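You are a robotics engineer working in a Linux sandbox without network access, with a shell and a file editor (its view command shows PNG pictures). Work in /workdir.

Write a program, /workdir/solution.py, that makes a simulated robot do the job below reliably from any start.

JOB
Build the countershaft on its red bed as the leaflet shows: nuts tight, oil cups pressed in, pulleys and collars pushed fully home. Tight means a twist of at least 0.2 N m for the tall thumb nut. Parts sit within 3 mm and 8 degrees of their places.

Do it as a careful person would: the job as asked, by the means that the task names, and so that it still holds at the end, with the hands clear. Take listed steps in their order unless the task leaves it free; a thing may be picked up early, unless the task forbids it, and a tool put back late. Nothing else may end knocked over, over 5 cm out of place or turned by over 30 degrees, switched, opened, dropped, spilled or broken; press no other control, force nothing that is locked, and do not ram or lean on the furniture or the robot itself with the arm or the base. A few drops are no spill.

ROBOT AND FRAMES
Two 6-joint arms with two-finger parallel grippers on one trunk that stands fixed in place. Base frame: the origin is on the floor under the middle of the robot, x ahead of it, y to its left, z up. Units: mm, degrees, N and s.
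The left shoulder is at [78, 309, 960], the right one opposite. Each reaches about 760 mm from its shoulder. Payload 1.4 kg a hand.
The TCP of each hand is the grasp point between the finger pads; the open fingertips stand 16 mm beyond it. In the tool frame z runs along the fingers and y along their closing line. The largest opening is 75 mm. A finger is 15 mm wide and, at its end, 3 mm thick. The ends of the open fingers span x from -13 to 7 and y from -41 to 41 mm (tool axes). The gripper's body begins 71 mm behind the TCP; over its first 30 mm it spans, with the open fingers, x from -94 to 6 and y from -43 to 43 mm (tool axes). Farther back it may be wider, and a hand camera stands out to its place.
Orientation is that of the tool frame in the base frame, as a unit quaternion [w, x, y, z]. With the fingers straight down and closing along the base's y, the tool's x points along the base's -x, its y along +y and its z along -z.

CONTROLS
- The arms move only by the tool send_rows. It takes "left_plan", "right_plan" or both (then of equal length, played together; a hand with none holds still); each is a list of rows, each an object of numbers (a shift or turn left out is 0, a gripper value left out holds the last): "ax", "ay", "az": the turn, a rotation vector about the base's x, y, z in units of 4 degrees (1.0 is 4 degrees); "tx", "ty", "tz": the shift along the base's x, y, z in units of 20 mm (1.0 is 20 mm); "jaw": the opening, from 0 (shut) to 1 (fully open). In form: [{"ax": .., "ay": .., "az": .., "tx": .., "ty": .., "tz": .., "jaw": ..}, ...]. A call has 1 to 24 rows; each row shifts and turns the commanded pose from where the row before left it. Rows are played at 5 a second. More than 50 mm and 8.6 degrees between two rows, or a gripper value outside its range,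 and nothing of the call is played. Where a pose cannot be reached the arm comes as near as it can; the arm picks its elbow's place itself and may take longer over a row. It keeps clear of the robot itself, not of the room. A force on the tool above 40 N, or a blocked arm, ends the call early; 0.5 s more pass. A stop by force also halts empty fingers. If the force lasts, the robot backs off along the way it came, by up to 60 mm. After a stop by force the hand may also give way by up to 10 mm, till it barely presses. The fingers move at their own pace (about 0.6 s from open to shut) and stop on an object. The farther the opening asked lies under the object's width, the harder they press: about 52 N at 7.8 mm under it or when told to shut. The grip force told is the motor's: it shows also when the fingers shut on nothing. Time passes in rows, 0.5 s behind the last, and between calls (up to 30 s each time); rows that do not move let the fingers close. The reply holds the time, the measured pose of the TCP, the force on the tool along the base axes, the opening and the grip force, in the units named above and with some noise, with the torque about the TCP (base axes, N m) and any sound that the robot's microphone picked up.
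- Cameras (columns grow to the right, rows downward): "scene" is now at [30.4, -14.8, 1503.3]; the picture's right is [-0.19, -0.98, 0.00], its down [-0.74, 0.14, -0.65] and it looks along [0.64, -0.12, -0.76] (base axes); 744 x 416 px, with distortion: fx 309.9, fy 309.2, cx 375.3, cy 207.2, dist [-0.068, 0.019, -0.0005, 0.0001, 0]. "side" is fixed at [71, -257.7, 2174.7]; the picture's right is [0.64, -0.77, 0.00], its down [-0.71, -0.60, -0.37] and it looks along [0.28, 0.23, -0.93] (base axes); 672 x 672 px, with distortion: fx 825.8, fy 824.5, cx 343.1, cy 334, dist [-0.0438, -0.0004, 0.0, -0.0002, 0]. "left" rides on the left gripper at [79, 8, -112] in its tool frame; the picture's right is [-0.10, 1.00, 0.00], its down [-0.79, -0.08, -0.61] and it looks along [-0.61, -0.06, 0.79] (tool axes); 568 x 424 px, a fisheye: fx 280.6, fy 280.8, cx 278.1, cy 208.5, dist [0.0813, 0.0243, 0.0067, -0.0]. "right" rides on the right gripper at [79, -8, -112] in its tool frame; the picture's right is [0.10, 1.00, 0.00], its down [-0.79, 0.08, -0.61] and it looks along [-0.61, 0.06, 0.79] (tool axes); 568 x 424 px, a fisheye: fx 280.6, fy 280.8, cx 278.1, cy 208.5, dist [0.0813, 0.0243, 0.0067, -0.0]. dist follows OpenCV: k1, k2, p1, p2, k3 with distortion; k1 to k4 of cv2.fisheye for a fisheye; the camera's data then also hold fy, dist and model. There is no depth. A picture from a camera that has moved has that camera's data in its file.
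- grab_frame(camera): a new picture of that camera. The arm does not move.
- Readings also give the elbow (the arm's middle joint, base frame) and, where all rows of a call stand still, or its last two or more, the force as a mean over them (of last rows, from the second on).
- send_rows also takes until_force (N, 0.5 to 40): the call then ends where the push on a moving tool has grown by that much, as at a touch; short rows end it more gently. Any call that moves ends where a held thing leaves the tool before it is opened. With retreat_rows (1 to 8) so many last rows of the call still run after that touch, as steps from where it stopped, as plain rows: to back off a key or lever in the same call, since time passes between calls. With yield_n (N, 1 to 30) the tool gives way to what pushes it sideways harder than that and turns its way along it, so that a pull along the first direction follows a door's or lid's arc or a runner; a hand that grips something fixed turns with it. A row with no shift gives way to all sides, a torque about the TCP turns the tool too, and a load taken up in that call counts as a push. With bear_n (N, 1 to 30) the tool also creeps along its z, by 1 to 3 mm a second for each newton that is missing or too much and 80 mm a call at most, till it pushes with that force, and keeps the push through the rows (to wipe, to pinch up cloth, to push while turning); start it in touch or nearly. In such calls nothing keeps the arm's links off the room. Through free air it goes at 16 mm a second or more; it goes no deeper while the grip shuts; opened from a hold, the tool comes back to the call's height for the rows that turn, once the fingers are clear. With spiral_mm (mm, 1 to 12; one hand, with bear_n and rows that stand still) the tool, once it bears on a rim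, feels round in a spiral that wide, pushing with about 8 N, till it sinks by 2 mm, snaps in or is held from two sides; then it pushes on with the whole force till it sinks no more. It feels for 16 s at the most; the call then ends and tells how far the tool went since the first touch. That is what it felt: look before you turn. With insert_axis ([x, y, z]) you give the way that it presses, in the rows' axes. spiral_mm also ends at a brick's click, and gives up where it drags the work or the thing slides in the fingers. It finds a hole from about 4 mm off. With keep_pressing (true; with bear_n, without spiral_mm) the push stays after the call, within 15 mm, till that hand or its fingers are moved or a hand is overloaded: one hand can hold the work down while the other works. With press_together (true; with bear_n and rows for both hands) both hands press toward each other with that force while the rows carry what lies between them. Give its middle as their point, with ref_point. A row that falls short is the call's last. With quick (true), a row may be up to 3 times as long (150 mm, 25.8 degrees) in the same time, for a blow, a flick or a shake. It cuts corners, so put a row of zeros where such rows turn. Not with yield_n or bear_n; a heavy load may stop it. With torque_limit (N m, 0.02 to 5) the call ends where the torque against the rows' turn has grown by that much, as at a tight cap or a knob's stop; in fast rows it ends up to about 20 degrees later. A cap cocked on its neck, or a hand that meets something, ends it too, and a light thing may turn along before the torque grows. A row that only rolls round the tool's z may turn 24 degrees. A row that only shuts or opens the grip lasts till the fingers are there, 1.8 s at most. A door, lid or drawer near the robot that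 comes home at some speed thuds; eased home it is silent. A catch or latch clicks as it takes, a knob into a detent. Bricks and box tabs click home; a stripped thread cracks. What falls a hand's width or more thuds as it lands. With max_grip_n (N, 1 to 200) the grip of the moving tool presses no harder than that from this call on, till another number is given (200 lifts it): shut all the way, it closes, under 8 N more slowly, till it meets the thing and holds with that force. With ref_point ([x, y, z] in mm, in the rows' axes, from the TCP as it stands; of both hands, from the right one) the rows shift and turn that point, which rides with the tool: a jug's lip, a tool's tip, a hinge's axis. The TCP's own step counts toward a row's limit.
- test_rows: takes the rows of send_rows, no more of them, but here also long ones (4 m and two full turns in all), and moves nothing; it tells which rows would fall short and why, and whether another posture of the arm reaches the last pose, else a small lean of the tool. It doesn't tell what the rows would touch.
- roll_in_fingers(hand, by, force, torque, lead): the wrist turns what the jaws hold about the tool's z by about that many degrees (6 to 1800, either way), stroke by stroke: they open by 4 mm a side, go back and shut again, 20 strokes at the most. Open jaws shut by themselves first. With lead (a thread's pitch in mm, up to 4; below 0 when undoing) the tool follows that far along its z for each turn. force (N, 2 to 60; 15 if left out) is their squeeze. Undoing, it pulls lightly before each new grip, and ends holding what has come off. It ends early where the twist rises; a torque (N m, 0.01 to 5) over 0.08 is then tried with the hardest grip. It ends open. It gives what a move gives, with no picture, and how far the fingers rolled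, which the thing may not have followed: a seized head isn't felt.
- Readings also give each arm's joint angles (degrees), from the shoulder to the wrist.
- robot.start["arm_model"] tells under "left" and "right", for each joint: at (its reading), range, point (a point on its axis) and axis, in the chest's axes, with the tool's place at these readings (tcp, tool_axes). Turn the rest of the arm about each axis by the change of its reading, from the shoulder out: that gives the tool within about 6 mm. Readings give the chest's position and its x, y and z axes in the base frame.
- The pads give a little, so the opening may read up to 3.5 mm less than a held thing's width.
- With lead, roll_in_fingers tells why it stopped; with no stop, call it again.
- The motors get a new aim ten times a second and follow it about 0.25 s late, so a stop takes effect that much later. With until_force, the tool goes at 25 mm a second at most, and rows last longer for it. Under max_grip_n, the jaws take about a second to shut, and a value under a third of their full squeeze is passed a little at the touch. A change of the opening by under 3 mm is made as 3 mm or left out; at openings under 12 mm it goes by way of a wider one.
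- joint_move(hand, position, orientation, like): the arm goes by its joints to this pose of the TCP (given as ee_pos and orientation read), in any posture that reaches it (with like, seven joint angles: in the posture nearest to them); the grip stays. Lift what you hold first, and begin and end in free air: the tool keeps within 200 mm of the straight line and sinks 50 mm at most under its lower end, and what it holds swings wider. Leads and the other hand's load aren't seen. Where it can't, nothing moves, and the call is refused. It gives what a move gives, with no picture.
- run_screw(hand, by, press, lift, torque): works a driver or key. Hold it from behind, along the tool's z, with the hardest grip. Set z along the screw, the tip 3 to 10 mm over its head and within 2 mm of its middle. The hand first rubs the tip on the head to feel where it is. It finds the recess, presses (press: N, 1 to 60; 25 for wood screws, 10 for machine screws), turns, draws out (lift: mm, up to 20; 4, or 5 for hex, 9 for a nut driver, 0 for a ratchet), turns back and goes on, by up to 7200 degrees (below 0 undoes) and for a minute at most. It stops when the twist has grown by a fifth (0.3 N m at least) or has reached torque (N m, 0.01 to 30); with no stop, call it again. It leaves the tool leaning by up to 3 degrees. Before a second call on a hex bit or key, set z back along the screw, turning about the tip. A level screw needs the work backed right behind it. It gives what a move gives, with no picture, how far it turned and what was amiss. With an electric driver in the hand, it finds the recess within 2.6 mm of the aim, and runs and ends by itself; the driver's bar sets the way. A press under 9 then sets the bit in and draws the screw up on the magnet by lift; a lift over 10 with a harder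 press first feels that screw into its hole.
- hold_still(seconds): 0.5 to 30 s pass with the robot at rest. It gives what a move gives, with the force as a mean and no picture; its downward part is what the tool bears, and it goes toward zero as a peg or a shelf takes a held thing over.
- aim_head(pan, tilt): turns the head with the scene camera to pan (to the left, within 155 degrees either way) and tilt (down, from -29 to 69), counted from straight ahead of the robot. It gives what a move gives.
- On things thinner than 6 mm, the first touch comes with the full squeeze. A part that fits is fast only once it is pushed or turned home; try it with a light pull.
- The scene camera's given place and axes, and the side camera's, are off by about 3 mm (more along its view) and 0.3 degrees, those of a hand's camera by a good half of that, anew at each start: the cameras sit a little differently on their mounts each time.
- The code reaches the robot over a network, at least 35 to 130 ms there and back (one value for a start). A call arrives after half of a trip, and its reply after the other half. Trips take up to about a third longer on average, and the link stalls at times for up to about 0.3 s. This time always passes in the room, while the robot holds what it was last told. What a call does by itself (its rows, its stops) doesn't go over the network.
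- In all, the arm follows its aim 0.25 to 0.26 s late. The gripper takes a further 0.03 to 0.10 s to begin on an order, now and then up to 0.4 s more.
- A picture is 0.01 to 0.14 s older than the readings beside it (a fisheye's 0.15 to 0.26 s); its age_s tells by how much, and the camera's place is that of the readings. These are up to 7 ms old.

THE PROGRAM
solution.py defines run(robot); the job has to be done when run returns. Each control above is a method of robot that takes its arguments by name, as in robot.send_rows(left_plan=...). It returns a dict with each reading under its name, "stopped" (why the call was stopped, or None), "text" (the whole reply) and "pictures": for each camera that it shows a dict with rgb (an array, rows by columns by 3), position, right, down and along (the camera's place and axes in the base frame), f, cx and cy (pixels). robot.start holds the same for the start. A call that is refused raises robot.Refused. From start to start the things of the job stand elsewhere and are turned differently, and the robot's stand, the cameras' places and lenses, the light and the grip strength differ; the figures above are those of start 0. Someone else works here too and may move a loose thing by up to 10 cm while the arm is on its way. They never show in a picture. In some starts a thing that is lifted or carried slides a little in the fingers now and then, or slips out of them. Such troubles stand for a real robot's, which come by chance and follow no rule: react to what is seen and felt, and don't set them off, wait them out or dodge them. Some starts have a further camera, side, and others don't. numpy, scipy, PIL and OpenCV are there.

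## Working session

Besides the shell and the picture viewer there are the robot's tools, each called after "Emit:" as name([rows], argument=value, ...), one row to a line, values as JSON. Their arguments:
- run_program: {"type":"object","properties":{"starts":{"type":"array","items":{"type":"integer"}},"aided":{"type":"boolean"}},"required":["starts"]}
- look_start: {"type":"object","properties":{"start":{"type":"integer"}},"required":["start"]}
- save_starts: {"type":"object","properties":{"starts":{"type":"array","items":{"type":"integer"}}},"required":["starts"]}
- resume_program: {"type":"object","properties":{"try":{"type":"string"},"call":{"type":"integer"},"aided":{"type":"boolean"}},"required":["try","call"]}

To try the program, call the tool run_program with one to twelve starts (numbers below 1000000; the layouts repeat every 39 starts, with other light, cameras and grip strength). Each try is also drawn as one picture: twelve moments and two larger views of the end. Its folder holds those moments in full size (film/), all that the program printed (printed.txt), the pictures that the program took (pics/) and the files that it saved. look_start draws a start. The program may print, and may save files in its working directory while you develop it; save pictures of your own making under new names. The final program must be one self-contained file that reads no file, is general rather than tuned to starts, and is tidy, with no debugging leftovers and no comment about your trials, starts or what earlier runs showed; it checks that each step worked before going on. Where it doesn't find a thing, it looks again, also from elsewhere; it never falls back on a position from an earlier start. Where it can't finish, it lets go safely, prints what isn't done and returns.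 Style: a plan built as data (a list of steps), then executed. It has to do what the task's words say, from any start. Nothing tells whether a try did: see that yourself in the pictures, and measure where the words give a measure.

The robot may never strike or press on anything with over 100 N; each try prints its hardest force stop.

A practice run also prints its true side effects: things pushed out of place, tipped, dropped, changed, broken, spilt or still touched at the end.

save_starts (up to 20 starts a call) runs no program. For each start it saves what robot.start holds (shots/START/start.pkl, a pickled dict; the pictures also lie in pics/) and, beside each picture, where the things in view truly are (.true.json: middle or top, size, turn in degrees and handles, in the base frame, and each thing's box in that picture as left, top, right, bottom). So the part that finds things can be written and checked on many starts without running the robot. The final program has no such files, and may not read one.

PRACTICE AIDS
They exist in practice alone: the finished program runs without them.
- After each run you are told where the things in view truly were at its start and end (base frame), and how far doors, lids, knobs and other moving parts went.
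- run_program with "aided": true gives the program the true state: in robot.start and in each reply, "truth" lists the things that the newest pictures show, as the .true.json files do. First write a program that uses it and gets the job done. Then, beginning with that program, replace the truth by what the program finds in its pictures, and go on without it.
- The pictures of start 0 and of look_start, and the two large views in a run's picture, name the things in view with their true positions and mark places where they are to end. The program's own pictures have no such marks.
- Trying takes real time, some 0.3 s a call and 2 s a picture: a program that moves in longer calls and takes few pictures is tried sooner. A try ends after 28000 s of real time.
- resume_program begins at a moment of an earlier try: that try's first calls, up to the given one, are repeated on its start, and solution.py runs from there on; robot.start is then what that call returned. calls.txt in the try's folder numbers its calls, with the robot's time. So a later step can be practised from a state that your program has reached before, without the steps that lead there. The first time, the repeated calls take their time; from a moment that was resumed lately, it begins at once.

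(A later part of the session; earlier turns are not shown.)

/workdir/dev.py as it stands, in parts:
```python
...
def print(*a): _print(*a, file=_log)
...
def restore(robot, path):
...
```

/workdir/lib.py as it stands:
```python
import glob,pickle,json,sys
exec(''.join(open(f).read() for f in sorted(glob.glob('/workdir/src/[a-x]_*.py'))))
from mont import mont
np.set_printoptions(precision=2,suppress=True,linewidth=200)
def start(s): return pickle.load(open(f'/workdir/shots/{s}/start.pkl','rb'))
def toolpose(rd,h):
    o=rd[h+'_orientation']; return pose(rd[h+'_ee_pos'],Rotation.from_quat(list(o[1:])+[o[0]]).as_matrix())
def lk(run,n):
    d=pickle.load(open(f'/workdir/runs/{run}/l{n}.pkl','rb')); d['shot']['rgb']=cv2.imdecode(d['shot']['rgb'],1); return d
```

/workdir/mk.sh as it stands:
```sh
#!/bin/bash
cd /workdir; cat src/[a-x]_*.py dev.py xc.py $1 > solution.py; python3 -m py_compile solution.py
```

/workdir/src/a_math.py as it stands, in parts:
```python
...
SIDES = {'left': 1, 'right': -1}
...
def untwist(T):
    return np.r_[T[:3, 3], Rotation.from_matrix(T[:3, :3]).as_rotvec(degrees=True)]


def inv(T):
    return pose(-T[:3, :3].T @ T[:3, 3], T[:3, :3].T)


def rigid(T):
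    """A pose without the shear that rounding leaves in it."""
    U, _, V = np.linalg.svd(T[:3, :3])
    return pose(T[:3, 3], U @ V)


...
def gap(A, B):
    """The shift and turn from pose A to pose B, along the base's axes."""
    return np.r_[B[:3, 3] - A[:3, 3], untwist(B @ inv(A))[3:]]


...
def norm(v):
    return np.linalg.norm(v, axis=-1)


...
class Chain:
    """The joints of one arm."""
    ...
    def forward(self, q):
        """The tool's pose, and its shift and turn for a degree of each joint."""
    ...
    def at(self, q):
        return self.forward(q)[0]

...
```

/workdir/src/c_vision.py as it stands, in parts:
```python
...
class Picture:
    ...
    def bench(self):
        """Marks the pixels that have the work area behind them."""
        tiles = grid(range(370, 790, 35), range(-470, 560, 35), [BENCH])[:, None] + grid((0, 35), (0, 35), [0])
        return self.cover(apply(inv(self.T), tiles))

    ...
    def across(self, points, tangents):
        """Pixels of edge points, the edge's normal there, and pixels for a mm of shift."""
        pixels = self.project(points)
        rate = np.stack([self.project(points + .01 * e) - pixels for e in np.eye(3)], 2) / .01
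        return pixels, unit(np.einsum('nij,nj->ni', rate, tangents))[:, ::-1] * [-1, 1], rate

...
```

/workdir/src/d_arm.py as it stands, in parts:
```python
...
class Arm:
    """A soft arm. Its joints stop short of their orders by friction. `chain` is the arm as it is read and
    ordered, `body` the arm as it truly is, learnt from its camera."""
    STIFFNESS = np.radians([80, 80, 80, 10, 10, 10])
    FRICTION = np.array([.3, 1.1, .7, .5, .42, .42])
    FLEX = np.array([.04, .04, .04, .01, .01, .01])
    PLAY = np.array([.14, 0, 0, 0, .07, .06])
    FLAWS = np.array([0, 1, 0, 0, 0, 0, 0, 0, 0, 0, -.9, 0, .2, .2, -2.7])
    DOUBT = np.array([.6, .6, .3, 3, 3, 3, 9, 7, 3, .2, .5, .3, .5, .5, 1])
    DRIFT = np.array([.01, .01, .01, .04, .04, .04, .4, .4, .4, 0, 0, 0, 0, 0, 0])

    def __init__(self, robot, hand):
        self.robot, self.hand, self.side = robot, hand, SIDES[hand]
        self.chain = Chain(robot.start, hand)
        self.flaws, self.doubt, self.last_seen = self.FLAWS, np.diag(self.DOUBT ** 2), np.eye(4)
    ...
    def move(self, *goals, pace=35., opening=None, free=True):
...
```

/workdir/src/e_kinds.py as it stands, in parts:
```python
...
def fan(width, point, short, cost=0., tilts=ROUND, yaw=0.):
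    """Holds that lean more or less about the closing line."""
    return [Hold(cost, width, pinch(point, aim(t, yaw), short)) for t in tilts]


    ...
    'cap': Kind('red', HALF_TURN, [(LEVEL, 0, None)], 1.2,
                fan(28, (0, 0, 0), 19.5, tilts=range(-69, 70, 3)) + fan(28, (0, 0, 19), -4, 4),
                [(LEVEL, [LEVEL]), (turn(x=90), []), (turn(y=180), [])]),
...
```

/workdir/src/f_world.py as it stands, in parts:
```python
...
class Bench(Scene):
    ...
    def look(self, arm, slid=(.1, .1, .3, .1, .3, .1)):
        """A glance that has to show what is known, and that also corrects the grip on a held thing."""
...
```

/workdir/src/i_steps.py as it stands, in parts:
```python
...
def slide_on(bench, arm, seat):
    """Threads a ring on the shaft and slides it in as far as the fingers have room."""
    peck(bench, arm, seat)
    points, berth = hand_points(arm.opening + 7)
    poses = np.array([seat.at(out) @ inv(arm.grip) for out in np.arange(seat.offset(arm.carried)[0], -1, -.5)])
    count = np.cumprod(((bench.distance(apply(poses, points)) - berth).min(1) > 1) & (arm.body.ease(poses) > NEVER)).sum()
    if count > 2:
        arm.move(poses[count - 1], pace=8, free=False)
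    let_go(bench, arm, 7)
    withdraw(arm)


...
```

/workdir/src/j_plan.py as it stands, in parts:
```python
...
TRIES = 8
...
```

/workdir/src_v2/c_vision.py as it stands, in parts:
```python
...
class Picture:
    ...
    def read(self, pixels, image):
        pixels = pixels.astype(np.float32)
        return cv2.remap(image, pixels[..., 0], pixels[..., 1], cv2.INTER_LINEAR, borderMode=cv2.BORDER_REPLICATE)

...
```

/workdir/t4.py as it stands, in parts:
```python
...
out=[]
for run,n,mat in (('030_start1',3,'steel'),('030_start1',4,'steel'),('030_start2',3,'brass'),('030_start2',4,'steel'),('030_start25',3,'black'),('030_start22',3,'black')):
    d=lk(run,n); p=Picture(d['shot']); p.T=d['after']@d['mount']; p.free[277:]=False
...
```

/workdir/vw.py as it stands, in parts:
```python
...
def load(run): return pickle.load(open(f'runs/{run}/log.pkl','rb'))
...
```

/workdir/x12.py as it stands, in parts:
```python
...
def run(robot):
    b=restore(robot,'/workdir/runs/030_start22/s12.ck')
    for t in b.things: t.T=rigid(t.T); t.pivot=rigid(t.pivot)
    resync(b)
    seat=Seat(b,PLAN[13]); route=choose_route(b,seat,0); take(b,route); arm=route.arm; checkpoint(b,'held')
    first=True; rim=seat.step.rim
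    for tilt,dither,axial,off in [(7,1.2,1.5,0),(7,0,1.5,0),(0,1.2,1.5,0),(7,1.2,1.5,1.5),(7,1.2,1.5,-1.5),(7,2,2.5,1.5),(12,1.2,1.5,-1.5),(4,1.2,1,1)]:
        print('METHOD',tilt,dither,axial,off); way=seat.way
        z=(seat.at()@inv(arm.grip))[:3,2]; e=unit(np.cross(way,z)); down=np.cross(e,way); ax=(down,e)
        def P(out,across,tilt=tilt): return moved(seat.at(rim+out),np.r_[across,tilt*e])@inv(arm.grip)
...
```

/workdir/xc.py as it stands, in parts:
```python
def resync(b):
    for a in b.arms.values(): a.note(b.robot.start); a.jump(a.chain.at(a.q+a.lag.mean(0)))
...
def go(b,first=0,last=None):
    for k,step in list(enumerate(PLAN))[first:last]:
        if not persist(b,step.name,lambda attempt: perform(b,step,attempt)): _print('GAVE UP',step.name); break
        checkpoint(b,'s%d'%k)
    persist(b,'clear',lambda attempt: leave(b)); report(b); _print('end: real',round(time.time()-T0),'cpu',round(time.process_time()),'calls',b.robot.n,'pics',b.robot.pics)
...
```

```bash
cd /workdir; python3 - <<'E'
s=open('src/e_kinds.py').read()
s=s.replace("""                fan(28, (0, 0, 0), 19.5, tilts=range(-69, 70, 3)) + fan(28, (0, 0, 19), -4, 4),""","""                sum((fan(28, (x, 0, 0), 19.5, abs(x) / 4, range(-69, 70, 3)) for x in (-11, 0, 11)), fan(28, (0, 0, 19), -4, 4)),""")
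open('src/e_kinds.py','w').write(s)
E
python3 plancheck.py $(seq 0 38) > /tmp/pc.txt 2>&1;  awk -F'|' '{print $1,"|",$2,"|",$3,"|",$5,"|",$6,"|",$7,"|",$14}' /tmp/pc.txt | cut -c1-190; grep -c STOP /tmp/pc.txt; grep -o "sw[lr][0-9/]*" /tmp/pc.txt | cut -d/ -f2 | sort -n | head -20 | tr '\n' ' '
```

```text
0 [587.   4.  -2.] 5s she l -4 t29/29  |  she r -4 t33/33  |  sha l -4 t17/33  |  she r -4 t30/30  |  cap l -4 t33/33  |  cap r -10 t51/51  |  spa l -1 t0/10 pk-0.5 
1 [637.  26.  21.] 3s she l -6 t42/42  |  she r -7 t48/48  |  sha r -5 t24/42  |  she r -7 t45/45  |  cap l -6 t42/42  |  cap r -7 t45/45  |  spa l -3 t10/22 pk0.0 
2 [620.  20.   6.] 3s she l -5 t36/36  |  she r -6 t42/42  |  sha l -5 t17/42  |  she r -5 t39/39  |  cap l -5 t36/36  |  cap r -6 t39/39  |  spa l -2 t0/10 pk-0.5 
3 [610.  10.   5.] 4s she l -5 t36/36  |  she r -5 t36/36  |  sha l -5 t17/33  |  she r -5 t36/36  |  cap l -5 t36/36  |  cap r -5 t36/36  |  spa l -2 t0/10 pk-0.0 
4 [601.   6.   9.] 4s she l -5 t33/33  |  she r -5 t36/36  |  sha r -4 t17/33  |  she r -5 t36/36  |  cap l -5 t36/36  |  cap r -5 t36/36  |  spa l -3 t10/22 pk0.0 
5 [632.  40. -29.] 3s she l -6 t42/42  |  she l* -11 t48/48  |  sha r -7 t31/56  |  she r -13 t54/54  |  cap l -6 t42/42  |  cap r -21 t33/33 STOP [535.  66. 740.]  |  oil r -6 t45/45 pk-4.5
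6 [634.  42.   5.] 3s she l -5 t36/36  |  she r -7 t48/48  |  sha l -5 t17/42  |  she r -6 t45/45  |  cap l -5 t36/36  |  cap r -6 t45/45  |  spa l -2 t0/20 pk-0.5 
7 [629.  14. -20.] 3s she l -6 t42/42  |  she r -7 t48/48  |  sha l -6 t31/48  |  she r -7 t48/48  |  cap l -6 t39/39  |  cap r -7 t48/48  |  spa l -4 t0/40 pk-2.1 
8 [620.  14.  -1.] 3s she l -5 t36/36  |  she r -5 t39/39  |  sha l -5 t17/42  |  she r -5 t39/39  |  cap l -5 t36/36  |  cap r -5 t39/39  |  spa l -2 t0/19 pk-1.0 
9 [624.   5.  -1.] 3s she l -5 t39/39  |  she r -5 t39/39  |  sha l -5 t17/42  |  she r -5 t39/39  |  cap l -5 t39/39  |  cap r -5 t39/39  |  spa l -2 t0/19 pk-1.0 
10 [631.  16.   0.] 3s she l -5 t39/39  |  she r -6 t42/42  |  sha l -5 t17/42  |  she r -6 t42/42  |  cap l -5 t39/39  |  cap r -6 t42/42  |  spa l -2 t0/19 pk-1.0 
11 [598.  58.   0.] 4s she l -4 t27/27  |  she r -6 t42/42  |  sha l -4 t17/24  |  she r -6 t42/42  |  cap l -8 t48/48  |  cap r -6 t42/42  |  spa l -1 t0/10 pk-0.5 
12 [637.  33.  -4.] 3s she l -5 t39/39  |  she r -7 t48/48  |  sha l -5 t10/40  |  she r -6 t45/45  |  cap l -5 t39/39  |  cap r -6 t45/45  |  spa l -3 t0/29 pk-1.5 
13 [596.  41.  -1.] 4s she l -4 t29/29  |  she r -5 t39/39  |  sha l -4 t17/33  |  she r -5 t39/39  |  cap l -4 t29/29  |  cap r -5 t39/39  |  spa l -1 t0/10 pk-0.5 
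14 [588.   6.  -3.] 4s she l -4 t29/29  |  she r -4 t33/33  |  sha l -4 t17/33  |  she r -4 t33/33  |  cap l -4 t33/33  |  cap r -10 t51/51  |  spa l -2 t0/19 pk-0.5 
15 [625.  55. -11.] 3s she l -5 t36/36  |  she r -7 t51/51  |  sha l -6 t31/41  |  she r -7 t48/48  |  cap l -5 t36/36  |  cap r -7 t51/51  |  spa l -3 t0/29 pk-1.5 
16 [621.  56.  16.] 3s she l -5 t33/33  |  she r -7 t45/45  |  sha r -5 t17/42  |  she r -6 t45/45  |  cap l -6 t45/45  |  cap r -6 t45/45  |  spa l -2 t10/14 pk0.0 
17 [586.  58.  -2.] 4s she l -4 t24/24  |  she r -5 t39/39  |  sha l -4 t17/24  |  she r -5 t39/39  |  cap l -10 t51/51  |  cap r -5 t39/39  |  spa l -1 t0/10 pk-0.5 
18 [640.  45. -32.] 3s she l -7 t45/45  |  she l* -12 t48/48  |  sha l -7 t10/40  |  she l* -16 t54/54  |  cap l -7 t42/42  |  cap r -26 t39/39 STOP [529.  52. 740.]  |  oil r -7 t50/50 pk-4
19 [634.  50.  -7.] 3s she l -5 t36/36  |  she r -7 t51/51  |  sha l -4 t17/33  |  she r -7 t48/48  |  cap l -5 t36/36  |  cap r -7 t48/48  |  spa l -3 t0/29 pk-1.5 
20 [628.  -1.   9.] 3s she l -6 t42/42  |  she r -6 t39/39  |  sha l -5 t17/42  |  she r -5 t39/39  |  cap l -6 t42/42  |  cap r -6 t39/39  |  spa l -3 t10/22 pk0.0 
21 [620.  52.  11.] 3s she l -5 t33/33  |  she r -6 t45/45  |  sha l -5 t17/33  |  she r -6 t45/45  |  cap l -5 t33/33  |  cap r -6 t45/45  |  spa l -3 t10/22 pk0.0 
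22 [634.  41. -19.] 3s she l -6 t39/39  |  she r -8 t51/51  |  sha l -4 t14/33  |  she r -8 t48/48  |  cap l -6 t39/39  |  cap r -8 t51/51  |  spa l -4 t0/40 pk-2.1 
23 [609.   7.   7.] 4s she l -5 t36/36  |  she r -5 t36/36  |  sha l -5 t17/42  |  she r -5 t36/36  |  cap l -5 t36/36  |  cap r -5 t36/36  |  spa l -3 t10/22 pk0.0 
24 [608.  14. -13.] 4s she l -5 t36/36  |  she r -6 t39/39  |  sha l -4 t14/33  |  she r -6 t39/39  |  cap l -5 t36/36  |  cap r -6 t39/39  |  spa l -3 t0/29 pk-1.5 
25 [630.  35.  29.] 3s she l -6 t42/42  |  she r -7 t48/48  |  sha r -5 t17/42  |  she r -7 t45/45  |  cap l -7 t45/45  |  cap r -7 t48/48  |  spa l -3 t10/14 pk0.0 
26 [606.  48.   8.] 4s she l -4 t29/29  |  she r -6 t42/42  |  sha l -4 t17/33  |  she r -6 t39/39  |  cap l -5 t39/39  |  cap r -6 t42/42  |  spa l -2 t10/14 pk0.0 
27 [600.  21.  -3.] 4s she l -4 t33/33  |  she r -5 t36/36  |  sha l -4 t17/33  |  she r -5 t36/36  |  cap l -4 t33/33  |  cap r -5 t36/36  |  spa l -2 t0/19 pk-1.0 
28 [614.  16.  10.] 4s she l -5 t36/36  |  she r -5 t39/39  |  sha l -5 t17/42  |  she r -5 t39/39  |  cap l -5 t36/36  |  cap r -5 t39/39  |  spa l -3 t10/22 pk0.0 
29 [591.  31.   2.] 4s she l -4 t29/29  |  she r -5 t36/36  |  sha l -4 t17/33  |  she r -5 t36/36  |  cap l -4 t29/29  |  cap r -5 t36/36  |  spa l -1 t0/10 pk-0.3 
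30 [594.  62.   7.] 5s she l -4 t27/27  |  she r -6 t42/42  |  sha l -4 t17/24  |  she r -6 t39/39  |  cap r -10 t51/51  |  cap l -27 t24/24 STOP [455.  48. 751.]  |  oil r -6 t45/45 pk-4.2 
31 [599.  59.  -8.] 4s she l -4 t29/29  |  she r -6 t42/42  |  sha l -4 t17/24  |  she r -6 t42/42  |  cap l -5 t33/33  |  cap r -6 t45/45  |  spa l -2 t0/19 pk-1.0 
32 [617.   5. -14.] 3s she l -6 t39/39  |  she r -6 t39/39  |  sha l -4 t17/33  |  she r -6 t39/39  |  cap l -6 t39/39  |  cap r -7 t47/48  |  spa l -3 t0/29 pk-1.5 
33 [626.  14. -19.] 3s she l -6 t39/39  |  she r -7 t45/45  |  sha l -4 t17/33  |  she r -6 t45/45  |  cap l -6 t39/39  |  cap r -7 t45/45  |  spa l -4 t9/31 pk-2.0 
34 [588.   4.  -5.] 4s she l -4 t29/29  |  she r -5 t33/33  |  sha l -4 t17/33  |  she r -5 t33/33  |  cap l -5 t33/33  |  cap r -14 t45/45  |  spa l -2 t0/19 pk-0.8 
35 [633.  19.   5.] 3s she l -5 t39/39  |  she r -6 t42/42  |  sha l -5 t17/42  |  she r -6 t42/42  |  cap l -5 t39/39  |  cap r -6 t42/42  |  spa l -3 t10/22 pk-0.5 
36 [616.  11. -15.] 3s she l -6 t36/36  |  she r -6 t42/42  |  sha l -4 t17/33  |  she r -6 t42/42  |  cap l -5 t36/36  |  cap r -6 t42/42  |  spa l -3 t0/29 pk-1.5 
37 [639.  15.  16.] 3s she l -6 t42/42  |  she r -6 t45/45  |  sha r -5 t10/40  |  she r -6 t45/45  |  cap l -6 t42/42  |  cap r -6 t45/45  |  spa l -3 t10/22 pk0.0 
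38 [615.   1.  -6.] 3s she l -5 t36/36  |  she r -5 t39/39  |  sha l -4 t10/40  |  she r -5 t36/36  |  cap l -5 t36/36  |  cap r -7 t51/51  |  spa l -2 t0/20 pk-1.0 
3
54 54 60 66 66 66 66 66 66 66 72 72 72 72 72 72 72 72 78 78 
```

```bash
cd /workdir; cat > t7.py <<'E'
from off import *
from scipy.optimize import least_squares
import os
rows=[]
for run in ['030_start1','030_start2','030_start22','030_start25','032_start22','033_start22']:
    st=start(int(run.split('start')[1])); ch={h:Chain(st,h) for h in SIDES}
    ns=sorted(int(f.split('/l')[-1][:-4]) for f in glob.glob(f'runs/{run}/l*.pkl')); prev=None
    for n in ns:
        d=pickle.load(open(f'runs/{run}/l{n}.pkl','rb')); d.pop('shot')
        if prev and prev['hand']==d['hand'] and min(prev['match'],d['match'])>.62 and norm(gap(prev['after'],d['after'])*np.repeat([1,3],3))<45:
            c=ch[d['hand']]; (A,J),B=c.forward(prev['q']),c.at(d['q'])
            e=gap(prev['after'],d['after'])-gap(A,B)
            rows.append((J,e,(d['order']-d['q'])-(prev['order']-prev['q']),d['pull']-prev['pull'],np.tanh((d['order']-d['q'])/Arm.FRICTION/2)-np.tanh((prev['order']-prev['q'])/Arm.FRICTION/2),run,n))
        prev=d
pickle.dump(rows,open('/tmp/rows.pkl','wb'))
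J,e,lag,pull,th=(np.array([r[k] for r in rows]) for k in range(5)); W=np.repeat([1,3],3)
print(len(rows),np.abs(lag).max(0))
def res(p): return ((e+np.einsum('nij,nj->ni',J,p[:6]*lag+p[6:12]*pull+p[12:]*th))*W).ravel()
p0=np.r_[Arm.FLEX,Arm.PLAY,np.zeros(6)]; print('now',res(p0).reshape(-1,6).std(0),np.median(np.abs(res(p0).reshape(-1,6)),0))
for mask in (np.r_[np.ones(12),np.zeros(6)],np.ones(18)):
    r=least_squares(lambda p:np.r_[res(p*mask),p*.5],p0,loss='soft_l1',f_scale=.5); p=r.x*mask
    np.set_printoptions(precision=3); print(p.reshape(3,6)); print(res(p).reshape(-1,6).std(0),np.median(np.abs(res(p).reshape(-1,6)),0))
E
python3 t7.py
```

```text
328 [4.68 4.36 3.03 7.72 8.85 1.28]
now [0.53 1.06 0.57 0.53 0.29 0.45] [0.3  0.33 0.26 0.18 0.16 0.18]
[[ 0.106  0.043  0.049  0.032  0.115  0.071]
 [ 0.138  0.01  -0.013  0.008  0.012  0.03 ]
 [ 0.     0.     0.     0.     0.     0.   ]]
[0.481 0.535 0.514 0.389 0.295 0.418] [0.235 0.326 0.261 0.168 0.15  0.169]
[[ 0.12   0.058 -0.01   0.032  0.107  0.028]
 [ 0.151  0.016 -0.028  0.009  0.003  0.027]
 [-0.038 -0.048  0.129  0.001  0.028  0.048]]
[0.484 0.532 0.508 0.387 0.296 0.418] [0.236 0.313 0.253 0.172 0.143 0.168]
```

```bash
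cd /workdir; python3 - <<'E'
s=open('src/d_arm.py').read()
s=s.replace("FLEX = np.array([.04, .04, .04, .01, .01, .01])","FLEX = np.array([.1, .045, .045, .03, .11, .07])").replace("PLAY = np.array([.14, 0, 0, 0, .07, .06])","PLAY = np.array([.14, 0, 0, 0, .015, .03])")
open('src/d_arm.py','w').write(s)
s=open('src/i_steps.py').read()
s=s.replace("""        arm.move(poses[count - 1], pace=8, free=False)
""","""        arm.move(poses[count - 1], pace=8, free=False)
    bench.look(arm)
    print('  slid', count / 2, untwist(inv(seat.at(seat.step.rim)) @ arm.carried), arm.order - arm.q)  #D
""")
open('src/i_steps.py','w').write(s)
E
cat > x14.py <<'E'
def run(robot):
    b=restore(robot,'/workdir/runs/030_start22/s12.ck')
    for t in b.things: t.T=rigid(t.T); t.pivot=rigid(t.pivot)
    resync(b)
    global TRIES; TRIES=3
    go(b,13)
E
./mk.sh x14.py
```

```text
(no output)
```

Emit:
resume_program(try="030_start22", call=664, aided=true)

```text
start 22: the program ran to its end; ended at 1761 s after 273 calls; force stops 0; side effects: none; picture: runs/036_start22/film.png
truly, at the start (base frame, mm): countershaft bed middle [634.0, 41.0, 786.0], turned -109.0 degrees; bearing shell middle [469.0, 208.0, 765.0], turned -89.0 degrees; bearing shell middle [534.0, 209.0, 761.0], turned -89.0 degrees; bearing cap middle [619.0, 211.0, 765.0], turned -89.0 degrees; bearing shell middle [469.0, -151.0, 765.0], turned -90.0 degrees; bearing shell middle [534.0, -151.0, 761.0], turned -90.0 degrees; bearing cap middle [619.0, -151.0, 765.0], turned -90.0 degrees; stepped countershaft middle [480.0, 30.0, 774.0], turned -90.0 degrees; brass spacer ring middle [466.0, 344.0, 765.0], turned -89.0 degrees; vee pulley middle [552.0, 346.0, 781.0], turned -89.0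 degrees; black stop collar middle [637.0, 347.0, 767.0], turned -89.0 degrees; flanged belt pulley middle [504.0, -287.0, 779.0], turned -90.0 degrees; black stop collar middle [605.0, -287.0, 767.0], turned -90.0 degrees; tall thumb nut middle [468.0, 276.0, 766.0], turned -89.0 degrees; tall thumb nut middle [533.0, 277.0, 766.0], turned -89.0 degrees; oil cup middle [618.0, 279.0, 769.0], turned -89.0 degrees
truly, at the end (base frame, mm): countershaft bed middle [634.0, 41.0, 786.0], turned -109.0 degrees; bearing shell middle [651.0, 93.0, 797.0], turned -109.0 degrees; bearing shell middle [653.0, 92.0, 814.0], turned -109.0 degrees; bearing cap middle [652.0, 92.0, 819.0], turned -109.0 degrees; bearing shell middle [617.0, -12.0, 797.0], turned -109.0 degrees; bearing shell middle [614.0, -11.0, 814.0], turned -109.0 degrees; bearing cap middle [615.0, -12.0, 819.0], turned -109.0 degrees; stepped countershaft middle [634.0, 41.0, 805.0], turned -109.0 degrees; brass spacer ring middle [659.0, 116.0, 805.0], turned -109.0 degrees; vee pulley middle [665.0, 130.0, 805.0], turned -109.0 degrees; black stop collar middle [670.0, 145.0, 805.0], turned -109.0 degrees; flanged belt pulley middle [605.0, -42.0, 805.0], turned -109.0 degrees; black stop collar middle [598.0, -62.0, 805.0], turned 71.0 degrees; tall thumb nut middle [587.0, -2.0, 832.0], turned -113.0 degrees; tall thumb nut middle [680.0, 83.0, 832.0], turned -111.0 degrees; oil cup middle [652.0, 92.0, 841.0], turned -94.0 degrees
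TROUBLE right collar c 885 look 194 the collar is not in its place
end: real 1055 cpu 43 calls 937 pics 207
```

```bash
cd /workdir; cut -c1-200 runs/036_start22/log.txt | grep -v "    grip" | head -220
```

```text
== left spacer left score -3.1 [460.96 344.91 764.77] z [-0. -0. -1.] [ 0.49 -0.17 -0.86] stop None c 666 t 1343.8
  look 139 c669 l m0.77 d [ 0.4 -0.4  1.6  0.  -0.1 -0.1] p 1.0
  found 0.76 [-0.2 -0.1 -0.  -0.  -0.   0.4] 0.76 [-0.2 -0.1 -0.  -0.  -0.   0.4]
  look 140 c671 l m0.68 d [-0.  -0.4 -0.5 -0.2 -0.1  0. ] p -1.0
  take spacer True [ 0.9 -1.  -0.4 -0.  -0.  -0.3] c 672
  look 141 c674 l m0.70 d [ 0.1  0.2  0.  -0.   0.   0. ] p 1.0
  opening 25.0 54.5 off [ 1.3  0.2  0.6 -0.2 -0.   0.3]
    held 0.55 [ 0.1  0.  -0.   0.1  0.  -0. ] true-est [-0.3 -0.8  0.2] 2
  look 142 c676 l m0.74 d [-0.1  0.8 -0.3 -0.1 -0.   0. ] p 0.7
    held 0.64 [ 0.   0.  -0.6 -1.3 -0.  -0. ] true-est [-0.2 -0.7  0.5] 2
  look 143 c680 l m0.75 d [-1.2  0.4 -1.6  0.4  0.3  0.2] p 1.0
    held 0.65 [-0.   0.   0.  -0.1  0.  -0.1] true-est [-1.1 -1.   0.7] 34
  air 4.7 [-1.16  0.38 -4.69] [0. 0. 0.]
  air 4.4 [ 0.23 -0.08  0.13] [0. 0. 0.]
    fit False 0.61 [ 0.1  0.1  0.1 -0.   0.   0.2]
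    fit True 0.61 [ 0.1  0.1  0.1 -0.   0.   0.2]
  look 144 c686 l m0.61 d [ 0.1  0.1  0.1 -0.   0.   0.2] p 1.0
    held 0.55 [ 0.   0.  -0.  -0.1  0.  -0.1] true-est [-0.5 -1.1  0.9] 33
  peck 1 -23.5 [-0.03  0.01  0.39] part [ 8.82 25.59  0.31 -1.37  1.08 -1.92]
    fit False 0.59 [-0.1 -0.1 -0.1 -0.   0.  -0.2]
    fit True 0.59 [-0.1 -0.1 -0.1 -0.   0.  -0.2]
  look 145 c688 l m0.59 d [-0.1 -0.1 -0.1 -0.   0.  -0.2] p 1.0
    held 0.00 [ 0.  0.  0. -0. -0.  0.] true-est [-1.1 -0.6  0.4] 33
  slid 23.0 [  0.24 -44.    -0.26  -0.27   0.34   0.06] [ 0.48 -1.5   1.34 -1.63  0.47  0.47]
  look 146 c691 l m0.64 d [ 0.4 -0.   0.3  0.1 -0.1 -0. ] p -1.0
  gauge spacer 0.4 0.44 [ 0.01  6.07  0.06  0.01 -0.01 -0.05]
  push left -2.0 [-0.52 -0.81  0.26 -0.71  0.25 -0.66  0.47 -0.53 -0.71] 6.0725545300671495
  look 147 c695 l m0.65 d [ 0.4  0.2 -0.6 -0.   0.1  0. ] p -1.0
  pushed [ 0.63  0.21 -3.23 -0.2   0.41  0.72] [3.7, 9.0, -1.1]
    fit False 0.62 [ 0.2 -1.3  0.7 -0.3 -0.3 -0.2]
    fit True 0.61 [ 0.3 -1.3  0.6 -0.3 -0.3 -0.2]
  look 148 c709 l m0.62 d [ 0.2 -1.3  0.7 -0.2 -0.3 -0.2] p 1.0
  look 149 c711 l m0.62 d [-0.2  0.3  0.4 -0.   0.  -0. ] p 1.0
  gauge spacer 0.62 0.62 [-0.03  1.77 -0.23  0.29  0.03 -0.59]
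  push left -2.0 [-0.52 -0.81  0.26 -0.71  0.25 -0.66  0.47 -0.53 -0.71] 1.7735755985029666
  look 150 c714 l m0.64 d [ 0.7  0.7 -1.6  0.3  0.3  0.1] p 1.0
  pushed [ 1.21  0.94 -2.8   0.3   0.37  1.01] [5.6, 14.8, -1.7]
    fit False 0.62 [-0.1 -1.6  0.6 -0.4 -0.1 -0.2]
  look 151 c728 l m0.62 d [-0.1 -1.6  0.6 -0.4 -0.1 -0.2] p 1.0
    fit False 0.62 [-0.1 -0.1 -0.  -0.  -0.1  0.1]
  look 152 c730 l m0.62 d [-0.1 -0.1 -0.  -0.  -0.   0. ] p 1.0
  gauge spacer 0.65 0.65 [-0.1   0.74 -0.32 -0.15 -0.04 -0.32]
CHECKPOINT s13 call 730 clock 1442.6 real 232
== left vee pulley left score -4.4 [547.02 346.3  780.59] z [ 0.17  0.   -0.98] [ 0.62 -0.22 -0.75] stop None c 730 t 1442.6
  look 153 c733 l m0.69 d [ 0.5 -0.9  0.9 -0.  -0.1  0. ] p -0.9
  found 0.61 [ 0.2  0.1 -0.   0.1  0.   0.3] 0.61 [ 0.2  0.1 -0.   0.1  0.   0.3]
  look 154 c735 l m0.71 d [ 0.1 -0.2 -0.2 -0.  -0.   0. ] p 1.0
  take vee pulley True [ 0.3 -1.3 -0.7  0.1  0.  -0.8] c 735
  look 155 c737 l m0.70 d [ 0.1 -0.3  0.2  0.   0.   0. ] p 1.0
  opening 19.8 55.1 off [-0.9 -0.7 -0.2  0.1 -0.2  0.9]
    held 0.53 [-0.1  0.1  0.  -0.1 -0.   0.2] true-est [-0.7 -0.2  0.3] 1
  look 156 c739 l m0.75 d [-1.1  0.2 -0.1  0.1 -0.   0.1] p 1.0
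    held 0.56 [-0.4  0.   0.3  0.1  1.  -0.1] true-est [ 0.1 -0.7 -0.5] 0
    fit False 0.57 [ 0.5  1.  -0.9  0.   0.  -0. ]
    fit True 0.57 [ 0.5  1.  -0.9  0.   0.  -0. ]
  look 157 c742 l m0.57 d [ 0.5  1.  -0.9  0.   0.  -0. ] p -1.0
    held 0.54 [-0.   0.1  0.   0.1  0.  -0.1] true-est [-0.9 -0.7  0.1] 32
  air 5.7 [ 6.76 -2.33  9.76] [0. 0. 0.]
  air 6.4 [ 0.45 -0.16  0.48] [0. 0. 0.]
    fit False 0.59 [-0.4  0.6 -0.2  0.1  0.  -0.1]
    fit True 0.59 [-0.4  0.6 -0.2  0.1  0.  -0.1]
  look 158 c748 l m0.59 d [-0.4  0.6 -0.2  0.1  0.  -0.1] p 1.0
    held 0.55 [-0.  0. -0.  0.  0. -0.] true-est [-1.2 -0.9 -0.2] 32
  peck 1 -18.4 [ 0.57 -0.19  0.17] part [ 7.79 20.81  0.17 -1.8  -0.84 -1.3 ]
    fit False 0.6 [ 0.4 -0.4  0.4  0.  -0.   0. ]
    fit True 0.6 [ 0.4 -0.4  0.4  0.  -0.   0. ]
  look 159 c750 l m0.60 d [ 0.4 -0.4  0.4  0.  -0.   0. ] p 1.0
    held 0.53 [-0.  -0.   0.1  0.   0.  -0. ] true-est [-0.6 -0.6  0.4] 31
  slid 14.5 [ -0.06 -27.41   0.54   0.55  -0.     0.57] [ 0.53 -0.09 -1.44 -1.36 -0.16  0.6 ]
    fit False 0.6 [ 0.1 -0.1 -0.1 -0.1  0.1 -0.1]
    fit True 0.61 [ 0.1 -0.1 -0.1 -0.1  0.1 -0.1]
  look 160 c753 l m0.61 d [ 0.1 -0.1 -0.1 -0.1  0.1 -0.1] p -1.0
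  gauge vee pulley 0.57 0.57 [-0.3  12.55  0.1   0.25 -0.09 -0.39]
  push left -2.0 [-0.52 -0.82  0.26 -0.71  0.24 -0.66  0.47 -0.52 -0.71] 12.553996958747167
  look 161 c756 l m0.66 d [-0.7  0.7 -0.6  0.5  0.2  0.2] p -1.0
  pushed [-1.46  0.77 -4.94  0.24  0.68  0.4 ] [3.4, 10.1, -0.3]
  look 162 c766 l m0.62 d [ 0.6 -1.4 -0.7 -0.5 -0.  -0.3] p 1.0
  look 163 c769 l m0.63 d [ 0.1 -0.  -0.1 -0.  -0.  -0. ] p 1.0
  gauge vee pulley 0.64 0.64 [-0.16  0.43 -0.17 -0.28  0.05 -0.43]
CHECKPOINT s14 call 769 clock 1505.0 real 413
== right flanged pulley right score -3.5 [ 499.17 -286.86  778.49] z [ 0.17 -0.   -0.98] [ 0.49 -0.17 -0.86] stop None c 769 t 1505.0
  look 164 c772 r m0.74 d [ 0.4  1.3  0.8  0.1 -0.3 -0.2] p 1.0
  found 0.67 [-0.  -0.   0.  -0.1  0.  -0.1] 0.67 [ 0.  -0.   0.  -0.1  0.  -0.1]
  look 165 c774 r m0.79 d [ 0.4 -0.1 -0.   0.   0.1  0.1] p -1.0
  take flanged pulley True [ 0.5 -0.4  1.   0.   0.  -0. ] c 779
  look 166 c781 r m0.81 d [ 0.  -0.3 -0.  -0.  -0.   0. ] p -1.0
  opening 29.8 55.0 off [-0.5 -0.1 -0.9  0.1  0.1  0. ]
    held 0.64 [ 0.  -0.1 -0.  -0.2  0.   0. ] true-est [ 0.2 -0.1  0.4] 1
  look 167 c783 r m0.78 d [ 0.   0.6  0.2 -0.1 -0.1 -0. ] p -0.5
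    held 0.65 [ 0.1 -0.1 -0.1 -0.3 -0.3 -0.2] true-est [-0.1 -0.1  0.5] 1
  look 168 c785 r m0.67 d [-0.5 -1.  -0.6  0.   0.1  0. ] p 1.0
    held 0.59 [-0.1 -0.1  0.   0.   0.1 -0. ] true-est [-0.7  0.6  0. ] 21
  air 3.1 [-2.87  0.98 -2.28] [0. 0. 0.]
  air 5.0 [-0.5   0.17 -1.33] [0. 0. 0.]
  air 4.7 [-0.23  0.08  0.13] [0. 0. 0.]
  look 169 c793 r m0.66 d [-0.4 -0.1 -0.5 -0.1  0.1  0.1] p 1.0
    held 0.59 [-0.1 -0.   0.   0.1  0.1 -0. ] true-est [ 0.2 -0.  -0.3] 22
  peck 2 -14.7 [ 0.03 -0.01 -0.23] part [-11.73 -33.9   -0.15   1.77  -0.26   0.69]
  look 170 c795 r m0.69 d [ 0.3  0.   0.2 -0.  -0.  -0. ] p 1.0
    held 0.61 [-0.1 -0.   0.   0.   0.1 -0. ] true-est [ 0.2 -0.2 -0.2] 22
  slid 25.5 [ -0.06 -39.33  -0.09  -0.16  -0.25  -0.2 ] [ 0.35 -0.25 -1.78 -0.57  1.12  0.25]
  look 171 c798 r m0.69 d [-0.3  0.2 -0.1  0.1  0.  -0. ] p 1.0
  gauge flanged pulley 0.61 0.62 [-0.04 11.47  0.64  0.39  0.86 -0.23]
  push right 0.0 [-0.2  -0.61 -0.77 -0.94  0.33 -0.02  0.26  0.72 -0.64] 11.472151944425455
  look 172 c802 r m0.68 d [-0.2 -0.8 -0.1 -0.1  0.1 -0.3] p -1.0
  pushed [ 0.23  1.4  -3.02  0.61 -0.14 -0.39] [-5.0, -10.7, 0.1]
  look 173 c815 r m0.71 d [-0.6  0.   0.3  0.   0.1  0.3] p 1.0
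  look 174 c817 r m0.73 d [-0.1  0.  -0.1 -0.   0.   0. ] p 1.0
  gauge flanged pulley 0.73 0.74 [ 0.41 -1.01 -0.    0.15  0.02 -0.17]
CHECKPOINT s15 call 817 clock 1573.6 real 560
== left collar left score -5.3 [630.92 347.79 767.02] z [ 0.5   0.01 -0.87] [ 0.62 -0.22 -0.75] stop None c 817 t 1573.6
  look 175 c820 l m0.74 d [-1.2 -0.9  1.3  0.2 -0.1  0.1] p 1.0
  found 0.61 [-0.3  0.   0.   0.1  0.   0.3] 0.61 [-0.1  0.  -0.   0.1  0.   0.3]
  look 176 c822 l m0.75 d [-0.1  0.  -0.2 -0.   0.   0. ] p 1.0
  take collar True [-0.6  0.8 -0.7  0.2  0.1  0.2] c 823
  look 177 c825 l m0.75 d [ 0.   0.2 -0.2 -0.1 -0.   0. ] p 1.0
  opening 11.2 54.5 off [ 2.9  0.4  0.5 -0.3  0.4 -0. ]
    held 0.45 [-0.1  0.2  0.   0.1 -0.  -0. ] true-est [ 0.5 -0.1 -0.1] 1
  look 178 c827 l m0.77 d [-0.5  0.2 -0.3  0.   0.   0.1] p 1.0
    held 0.57 [ 0.2  0.   0.3  0.2 -0.7 -0.1] true-est [ 1.1 -0.1 -0.6] 1
    fit False 0.59 [ 1.6  0.6  0.1 -0.   0.1 -0.1]
    fit True 0.6 [ 1.6  0.6  0.1 -0.   0.1 -0.1]
  look 179 c829 l m0.60 d [ 1.6  0.6  0.1 -0.   0.1 -0.1] p 1.0
    held 0.62 [-0.  -0.1 -0.1 -0.   0.  -0. ] true-est [-0.9  0.2  0.6] 11
  air 3.9 [-1.04  0.35 -4.27] [0. 0. 0.]
  air 3.9 [-0.42  0.14 -0.34] [0. 0. 0.]
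    fit False 0.57 [-0.   0.1 -0.6 -0.1  0.  -0.1]
    fit True 0.57 [-0.   0.1 -0.6 -0.1  0.  -0.1]
  look 180 c835 l m0.57 d [-0.   0.1 -0.6 -0.1  0.  -0.1] p 1.0
    held 0.51 [ 0. -0. -0. -0. -0. -0.] true-est [-0.5 -0.3 -0.3] 12
  peck 1 -15.5 [ 0.32 -0.11  0.28] part [ 1.98  4.71  0.28 -0.92  0.53 -1.23]
    fit False 0.58 [ 0.1 -0.3 -0.1 -0.1  0.  -0.1]
    fit True 0.58 [ 0.1 -0.3 -0.1 -0.1  0.  -0.1]
  look 181 c836 l m0.58 d [ 0.1 -0.3 -0.1 -0.   0.  -0. ] p 1.0
    held 0.52 [ 0. -0. -0. -0. -0. -0.] true-est [-0.5  0.  -0.2] 12
  slid 0.0 [  0.56 -15.92   0.17  -1.14   0.17  -1.26] [ 0.7  -1.27  0.18 -0.45 -1.81  0.83]
    fit False 0.59 [-0.2  0.2 -0.1  0.1 -0.1  0. ]
    fit True 0.59 [-0.2  0.2 -0.1  0.1 -0.1  0. ]
  look 182 c839 l m0.59 d [-0.2  0.2 -0.1  0.1 -0.1  0. ] p -1.0
  gauge collar 0.65 0.65 [ 0.02  7.27  0.03 -0.69 -0.02 -0.94]
  push left -2.0 [-0.52 -0.81  0.26 -0.71  0.25 -0.66  0.47 -0.53 -0.71] 7.274917009926554
  look 183 c842 l m0.71 d [-0.   0.9  0.3  0.3  0.1  0.2] p -1.0
  pushed [ 0.62 -0.69 -2.94 -0.18  0.68  0.64] [4.0, 8.0, -0.7]
  look 184 c855 l m0.64 d [-0.2 -1.  -0.5 -0.3 -0.  -0.1] p 1.0
  look 185 c857 l m0.64 d [-0.1  0.1  0.1 -0.1 -0.  -0. ] p 1.0
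  gauge collar 0.68 0.68 [ 0.03 -0.36 -0.3  -0.16 -0.04 -0.01]
CHECKPOINT s16 call 857 clock 1637.6 real 726
== right collar right score -4.6 [ 599.58 -286.88  767.02] z [ 0.42 -0.   -0.91] [ 0.56 -0.19 -0.81] stop None c 857 t 1637.6
  look 186 c860 r m0.75 d [-0.6  0.4  0.2 -0.3  0.3  0.2] p 1.0
  found 0.66 [-0.3  0.   0.  -0.  -0.  -0.4] 0.66 [-0.2  0.   0.  -0.  -0.  -0.5]
  look 187 c862 r m0.80 d [ 0.9  0.1  0.   0.2 -0.2 -0.2] p -1.0
  take collar True [-1.3  0.4 -0.3  0.   0.2  0.2] c 863
  look 188 c865 r m0.82 d [-0.3  0.4  0.3 -0.2  0.  -0.1] p -1.0
  opening 11.2 55.2 off [ 1.5 -0.   0.1 -0.3  0.2 -0.3]
    held 0.47 [ 0.3 -0.1  0.  -0.2 -0.   0. ] true-est [ 0.6  0.3 -0.1] 2
  look 189 c867 r m0.83 d [-0.1 -0.3 -0.4  0.1 -0.1 -0. ] p -1.0
    held 0.69 [-0.1  0.1  0.4  0.1  0.3  0.1] true-est [ 0.4  0.5 -0.6] 2
  look 190 c869 r m0.69 d [ 0.6 -0.1 -0.5  0.2  0.   0.2] p 1.0
    held 0.63 [ 0.1 -0.   0.3 -0.  -0.1  0. ] true-est [-0.8 -0.3  0.6] 9
  air 3.3 [-0.31  0.11  1.01] [0. 0. 0.]
  look 191 c874 r m0.70 d [-0.6 -0.6 -0.6 -0.1  0.1  0. ] p 1.0
    held 0.63 [ 0.  -0.1  0.  -0.  -0.   0. ] true-est [-0.2 -0.  -0.3] 10
  peck 0 -3.0 [-0.26  0.09  0.19] part [ -6.03 -16.59   0.19  -0.16   0.09  -0.14]
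  air 3.5 [ 0.09 -0.03  0.45] [0. 0. 0.]
  look 192 c880 r m0.68 d [ 0.5  0.3  0.8  0.1 -0.1  0. ] p 1.0
    held 0.61 [ 0. -0.  0. -0. -0.  0.] true-est [-0.7  0.8  0.5] 10
  peck 1 -3.2 [ 0.17 -0.06  0.43] part [ -5.52 -16.48   0.41  -0.17  -0.07  -0.04]
  look 193 c882 r m0.70 d [ 0.1  0.2  0.  -0.  -0.   0. ] p 1.0
    held 0.65 [ 0. -0. -0. -0. -0.  0.] true-est [-0.4  0.4 -0.4] 9
  slid 9.0 [ 0.25 -3.44  0.3   0.96 -0.27 -0.51] [ 0.62  1.22 -1.57 -0.29  0.13  0.45]
  look 194 c885 r m0.68 d [-0.5  0.1 -0.2 -0.   0.   0.1] p 1.0
  gauge collar 0.28 0.31 [-0.19  6.98  0.61  1.62  0.   -0.77]
right collar: the collar is not in its place
CHECKPOINT t885 call 885 clock 1676.0 real 876
    cand bed 1.17 [628.7  46.9 785.9] [-0.  0.  1.] 0 taken
    cand tray 1.73 [567.5 278.9 745.7] [-0. -0.  1.] 0 taken
    cand tray 1.7 [ 568.7 -219.1  745.7] [-0.  0.  1.] 0 taken
    cand rest 1.63 [475.1  29.9 753.3] [-0. -0.  1.] 0 taken
  furniture bed [-0.1  5.8 -0.   0.   0.   7.4]
  furniture tray [ 0.  -0.5  0.   0.   0.   0.2]
  furniture tray [0.4 0.2 0.  0.  0.  0.3]
  furniture rest [ 0.1 -0.3 -0.  -0.   0.   0.1]
  look 195 c892 r m0.77 d [ 0.1 -0.5  0.5 -0.   0.1 -0.2] p 1.0
  look 196 c894 r m0.70 d [-0.3  0.7 -0.3  0.  -0.   0. ] p 1.0
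    cand collar 1.44 [ 570.1 -106.5  752.4] [0.6  0.8  0.06] 0.07 taken
    cand collar 1.44 [ 570.1 -106.5  752.5] [ 0.6   0.8  -0.04] 0.07 
    cand collar 1.14 [ 565.3 -104.9  755.5] [0. 0. 1.] 0 
    cand collar 1.14 [ 565.9 -105.2  755.5] [0. 0. 1.] 0 
    cand collar 1.13 [ 576.6 -109.9  746. ] [-0.  1. -0.] 0 
== right collar right score -24.5 [ 570.08 -106.51  752.41] z [ 0.06  0.22 -0.97] [ 0.22  0.6  -0.77] stop None c 894 t 1694.2
  look 197 c897 r m0.74 d [ 0.4 -1.6 -0.6 -0.4 -0.3 -0.1] p 1.0
  found 0.59 [-0.4  0.2 -0.  -0.1 -0.  -0.1] 0.6 [-0.3  0.2 -0.  -0.1 -0.  -2.8]
  look 198 c899 r m0.71 d [-0.1  0.2 -0.3 -0.   0.1 -0. ] p 1.0
  take collar True [ 1.  -0.4  0.3 -0.1 -0.2 -0.1] c 902
  look 199 c904 r m0.69 d [ 0.2 -0.  -0.  -0.1 -0.   0. ] p 1.0
  opening 28.5 55.0 off [ 0.2  0.8 -0.7 -0.2 -0.   0.1]
    held 0.52 [ 0.   0.3 -0.  -0.3  0.  -0. ] true-est [-0.3 -0.3  0.6] 68
  look 200 c906 r m0.73 d [ 0.2 -0.3 -0.7 -0.   0.  -0. ] p 1.0
    held 0.59 [ 0.  -0.2 -0.5 -1.5  0.1 -0.1] true-est [0.1 0.4 1.5] 68
  look 201 c909 r m0.71 d [-0.5  1.3  0.7  0.2  0.2  0.3] p 1.0
    held 0.67 [ 0.2  0.8 -0.1 -3.4  1.1 -0. ] true-est [-0.8 -2.4  0.5] 48
  air 5.1 [ 1.34 -0.46  0.69] [0. 0. 0.]
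  air 5.3 [-3.29  1.13 -0.42] [0. 0. 0.]
  air 4.2 [ 0.4  -0.14 -0.7 ] [0. 0. 0.]
  look 202 c917 r m0.72 d [-0.2 -0.3 -0.  -0.   0.  -0. ] p 1.0
    held 0.54 [-0. -0. -0.  0. -0.  0.] true-est [-0.  -2.9  1.2] 47
  peck 2 -5.6 [-0.44  0.15 -0.42] part [ -5.32 -14.08  -0.43   0.36   0.04   0.16]
  look 203 c919 r m0.70 d [ 0.6 -0.3 -0.2 -0.1  0.   0. ] p 1.0
    held 0.67 [-0.  0.  0.  0. -0.  0.] true-est [-0.9 -2.5  0.5] 47
  slid 16.5 [  0.06 -20.08  -0.89  -0.11  -0.19   0.24] [ 0.36  0.62 -0.78  0.15  0.47  0.48]
  look 204 c922 r m0.69 d [-0.1  0.4  0.3  0.1  0.1  0.1] p -1.0
  gauge collar 0.76 0.65 [ 0.17  1.05 -1.91 -0.1   0.27  0.32]
  push right 0.0 [-0.2  -0.62 -0.76 -0.95  0.33 -0.02  0.26  0.72 -0.65] 1.045793756035722
  look 205 c924 r m0.71 d [ 0.6  0.3 -0.5  0.  -0.  -0. ] p -1.0
  pushed [ 0.31  0.21 -0.84  0.25 -0.06 -0.19] [-6.4, -11.0, 0.6]
  look 206 c934 r m0.70 d [-1.  -0.2  1.   0.4 -0.  -0. ] p 1.0
  look 207 c935 r m0.70 d [-0.1 -0.1  0.1 -0.   0.  -0. ] p 1.0
  gauge collar 0.55 0.55 [-0.03 -0.27 -0.62  0.34 -0.12  0.67]
CHECKPOINT s17 call 935 clock 1755.7 real 1051
  T countershaft bed [ 0.  0. 46.] 0.0 0
```

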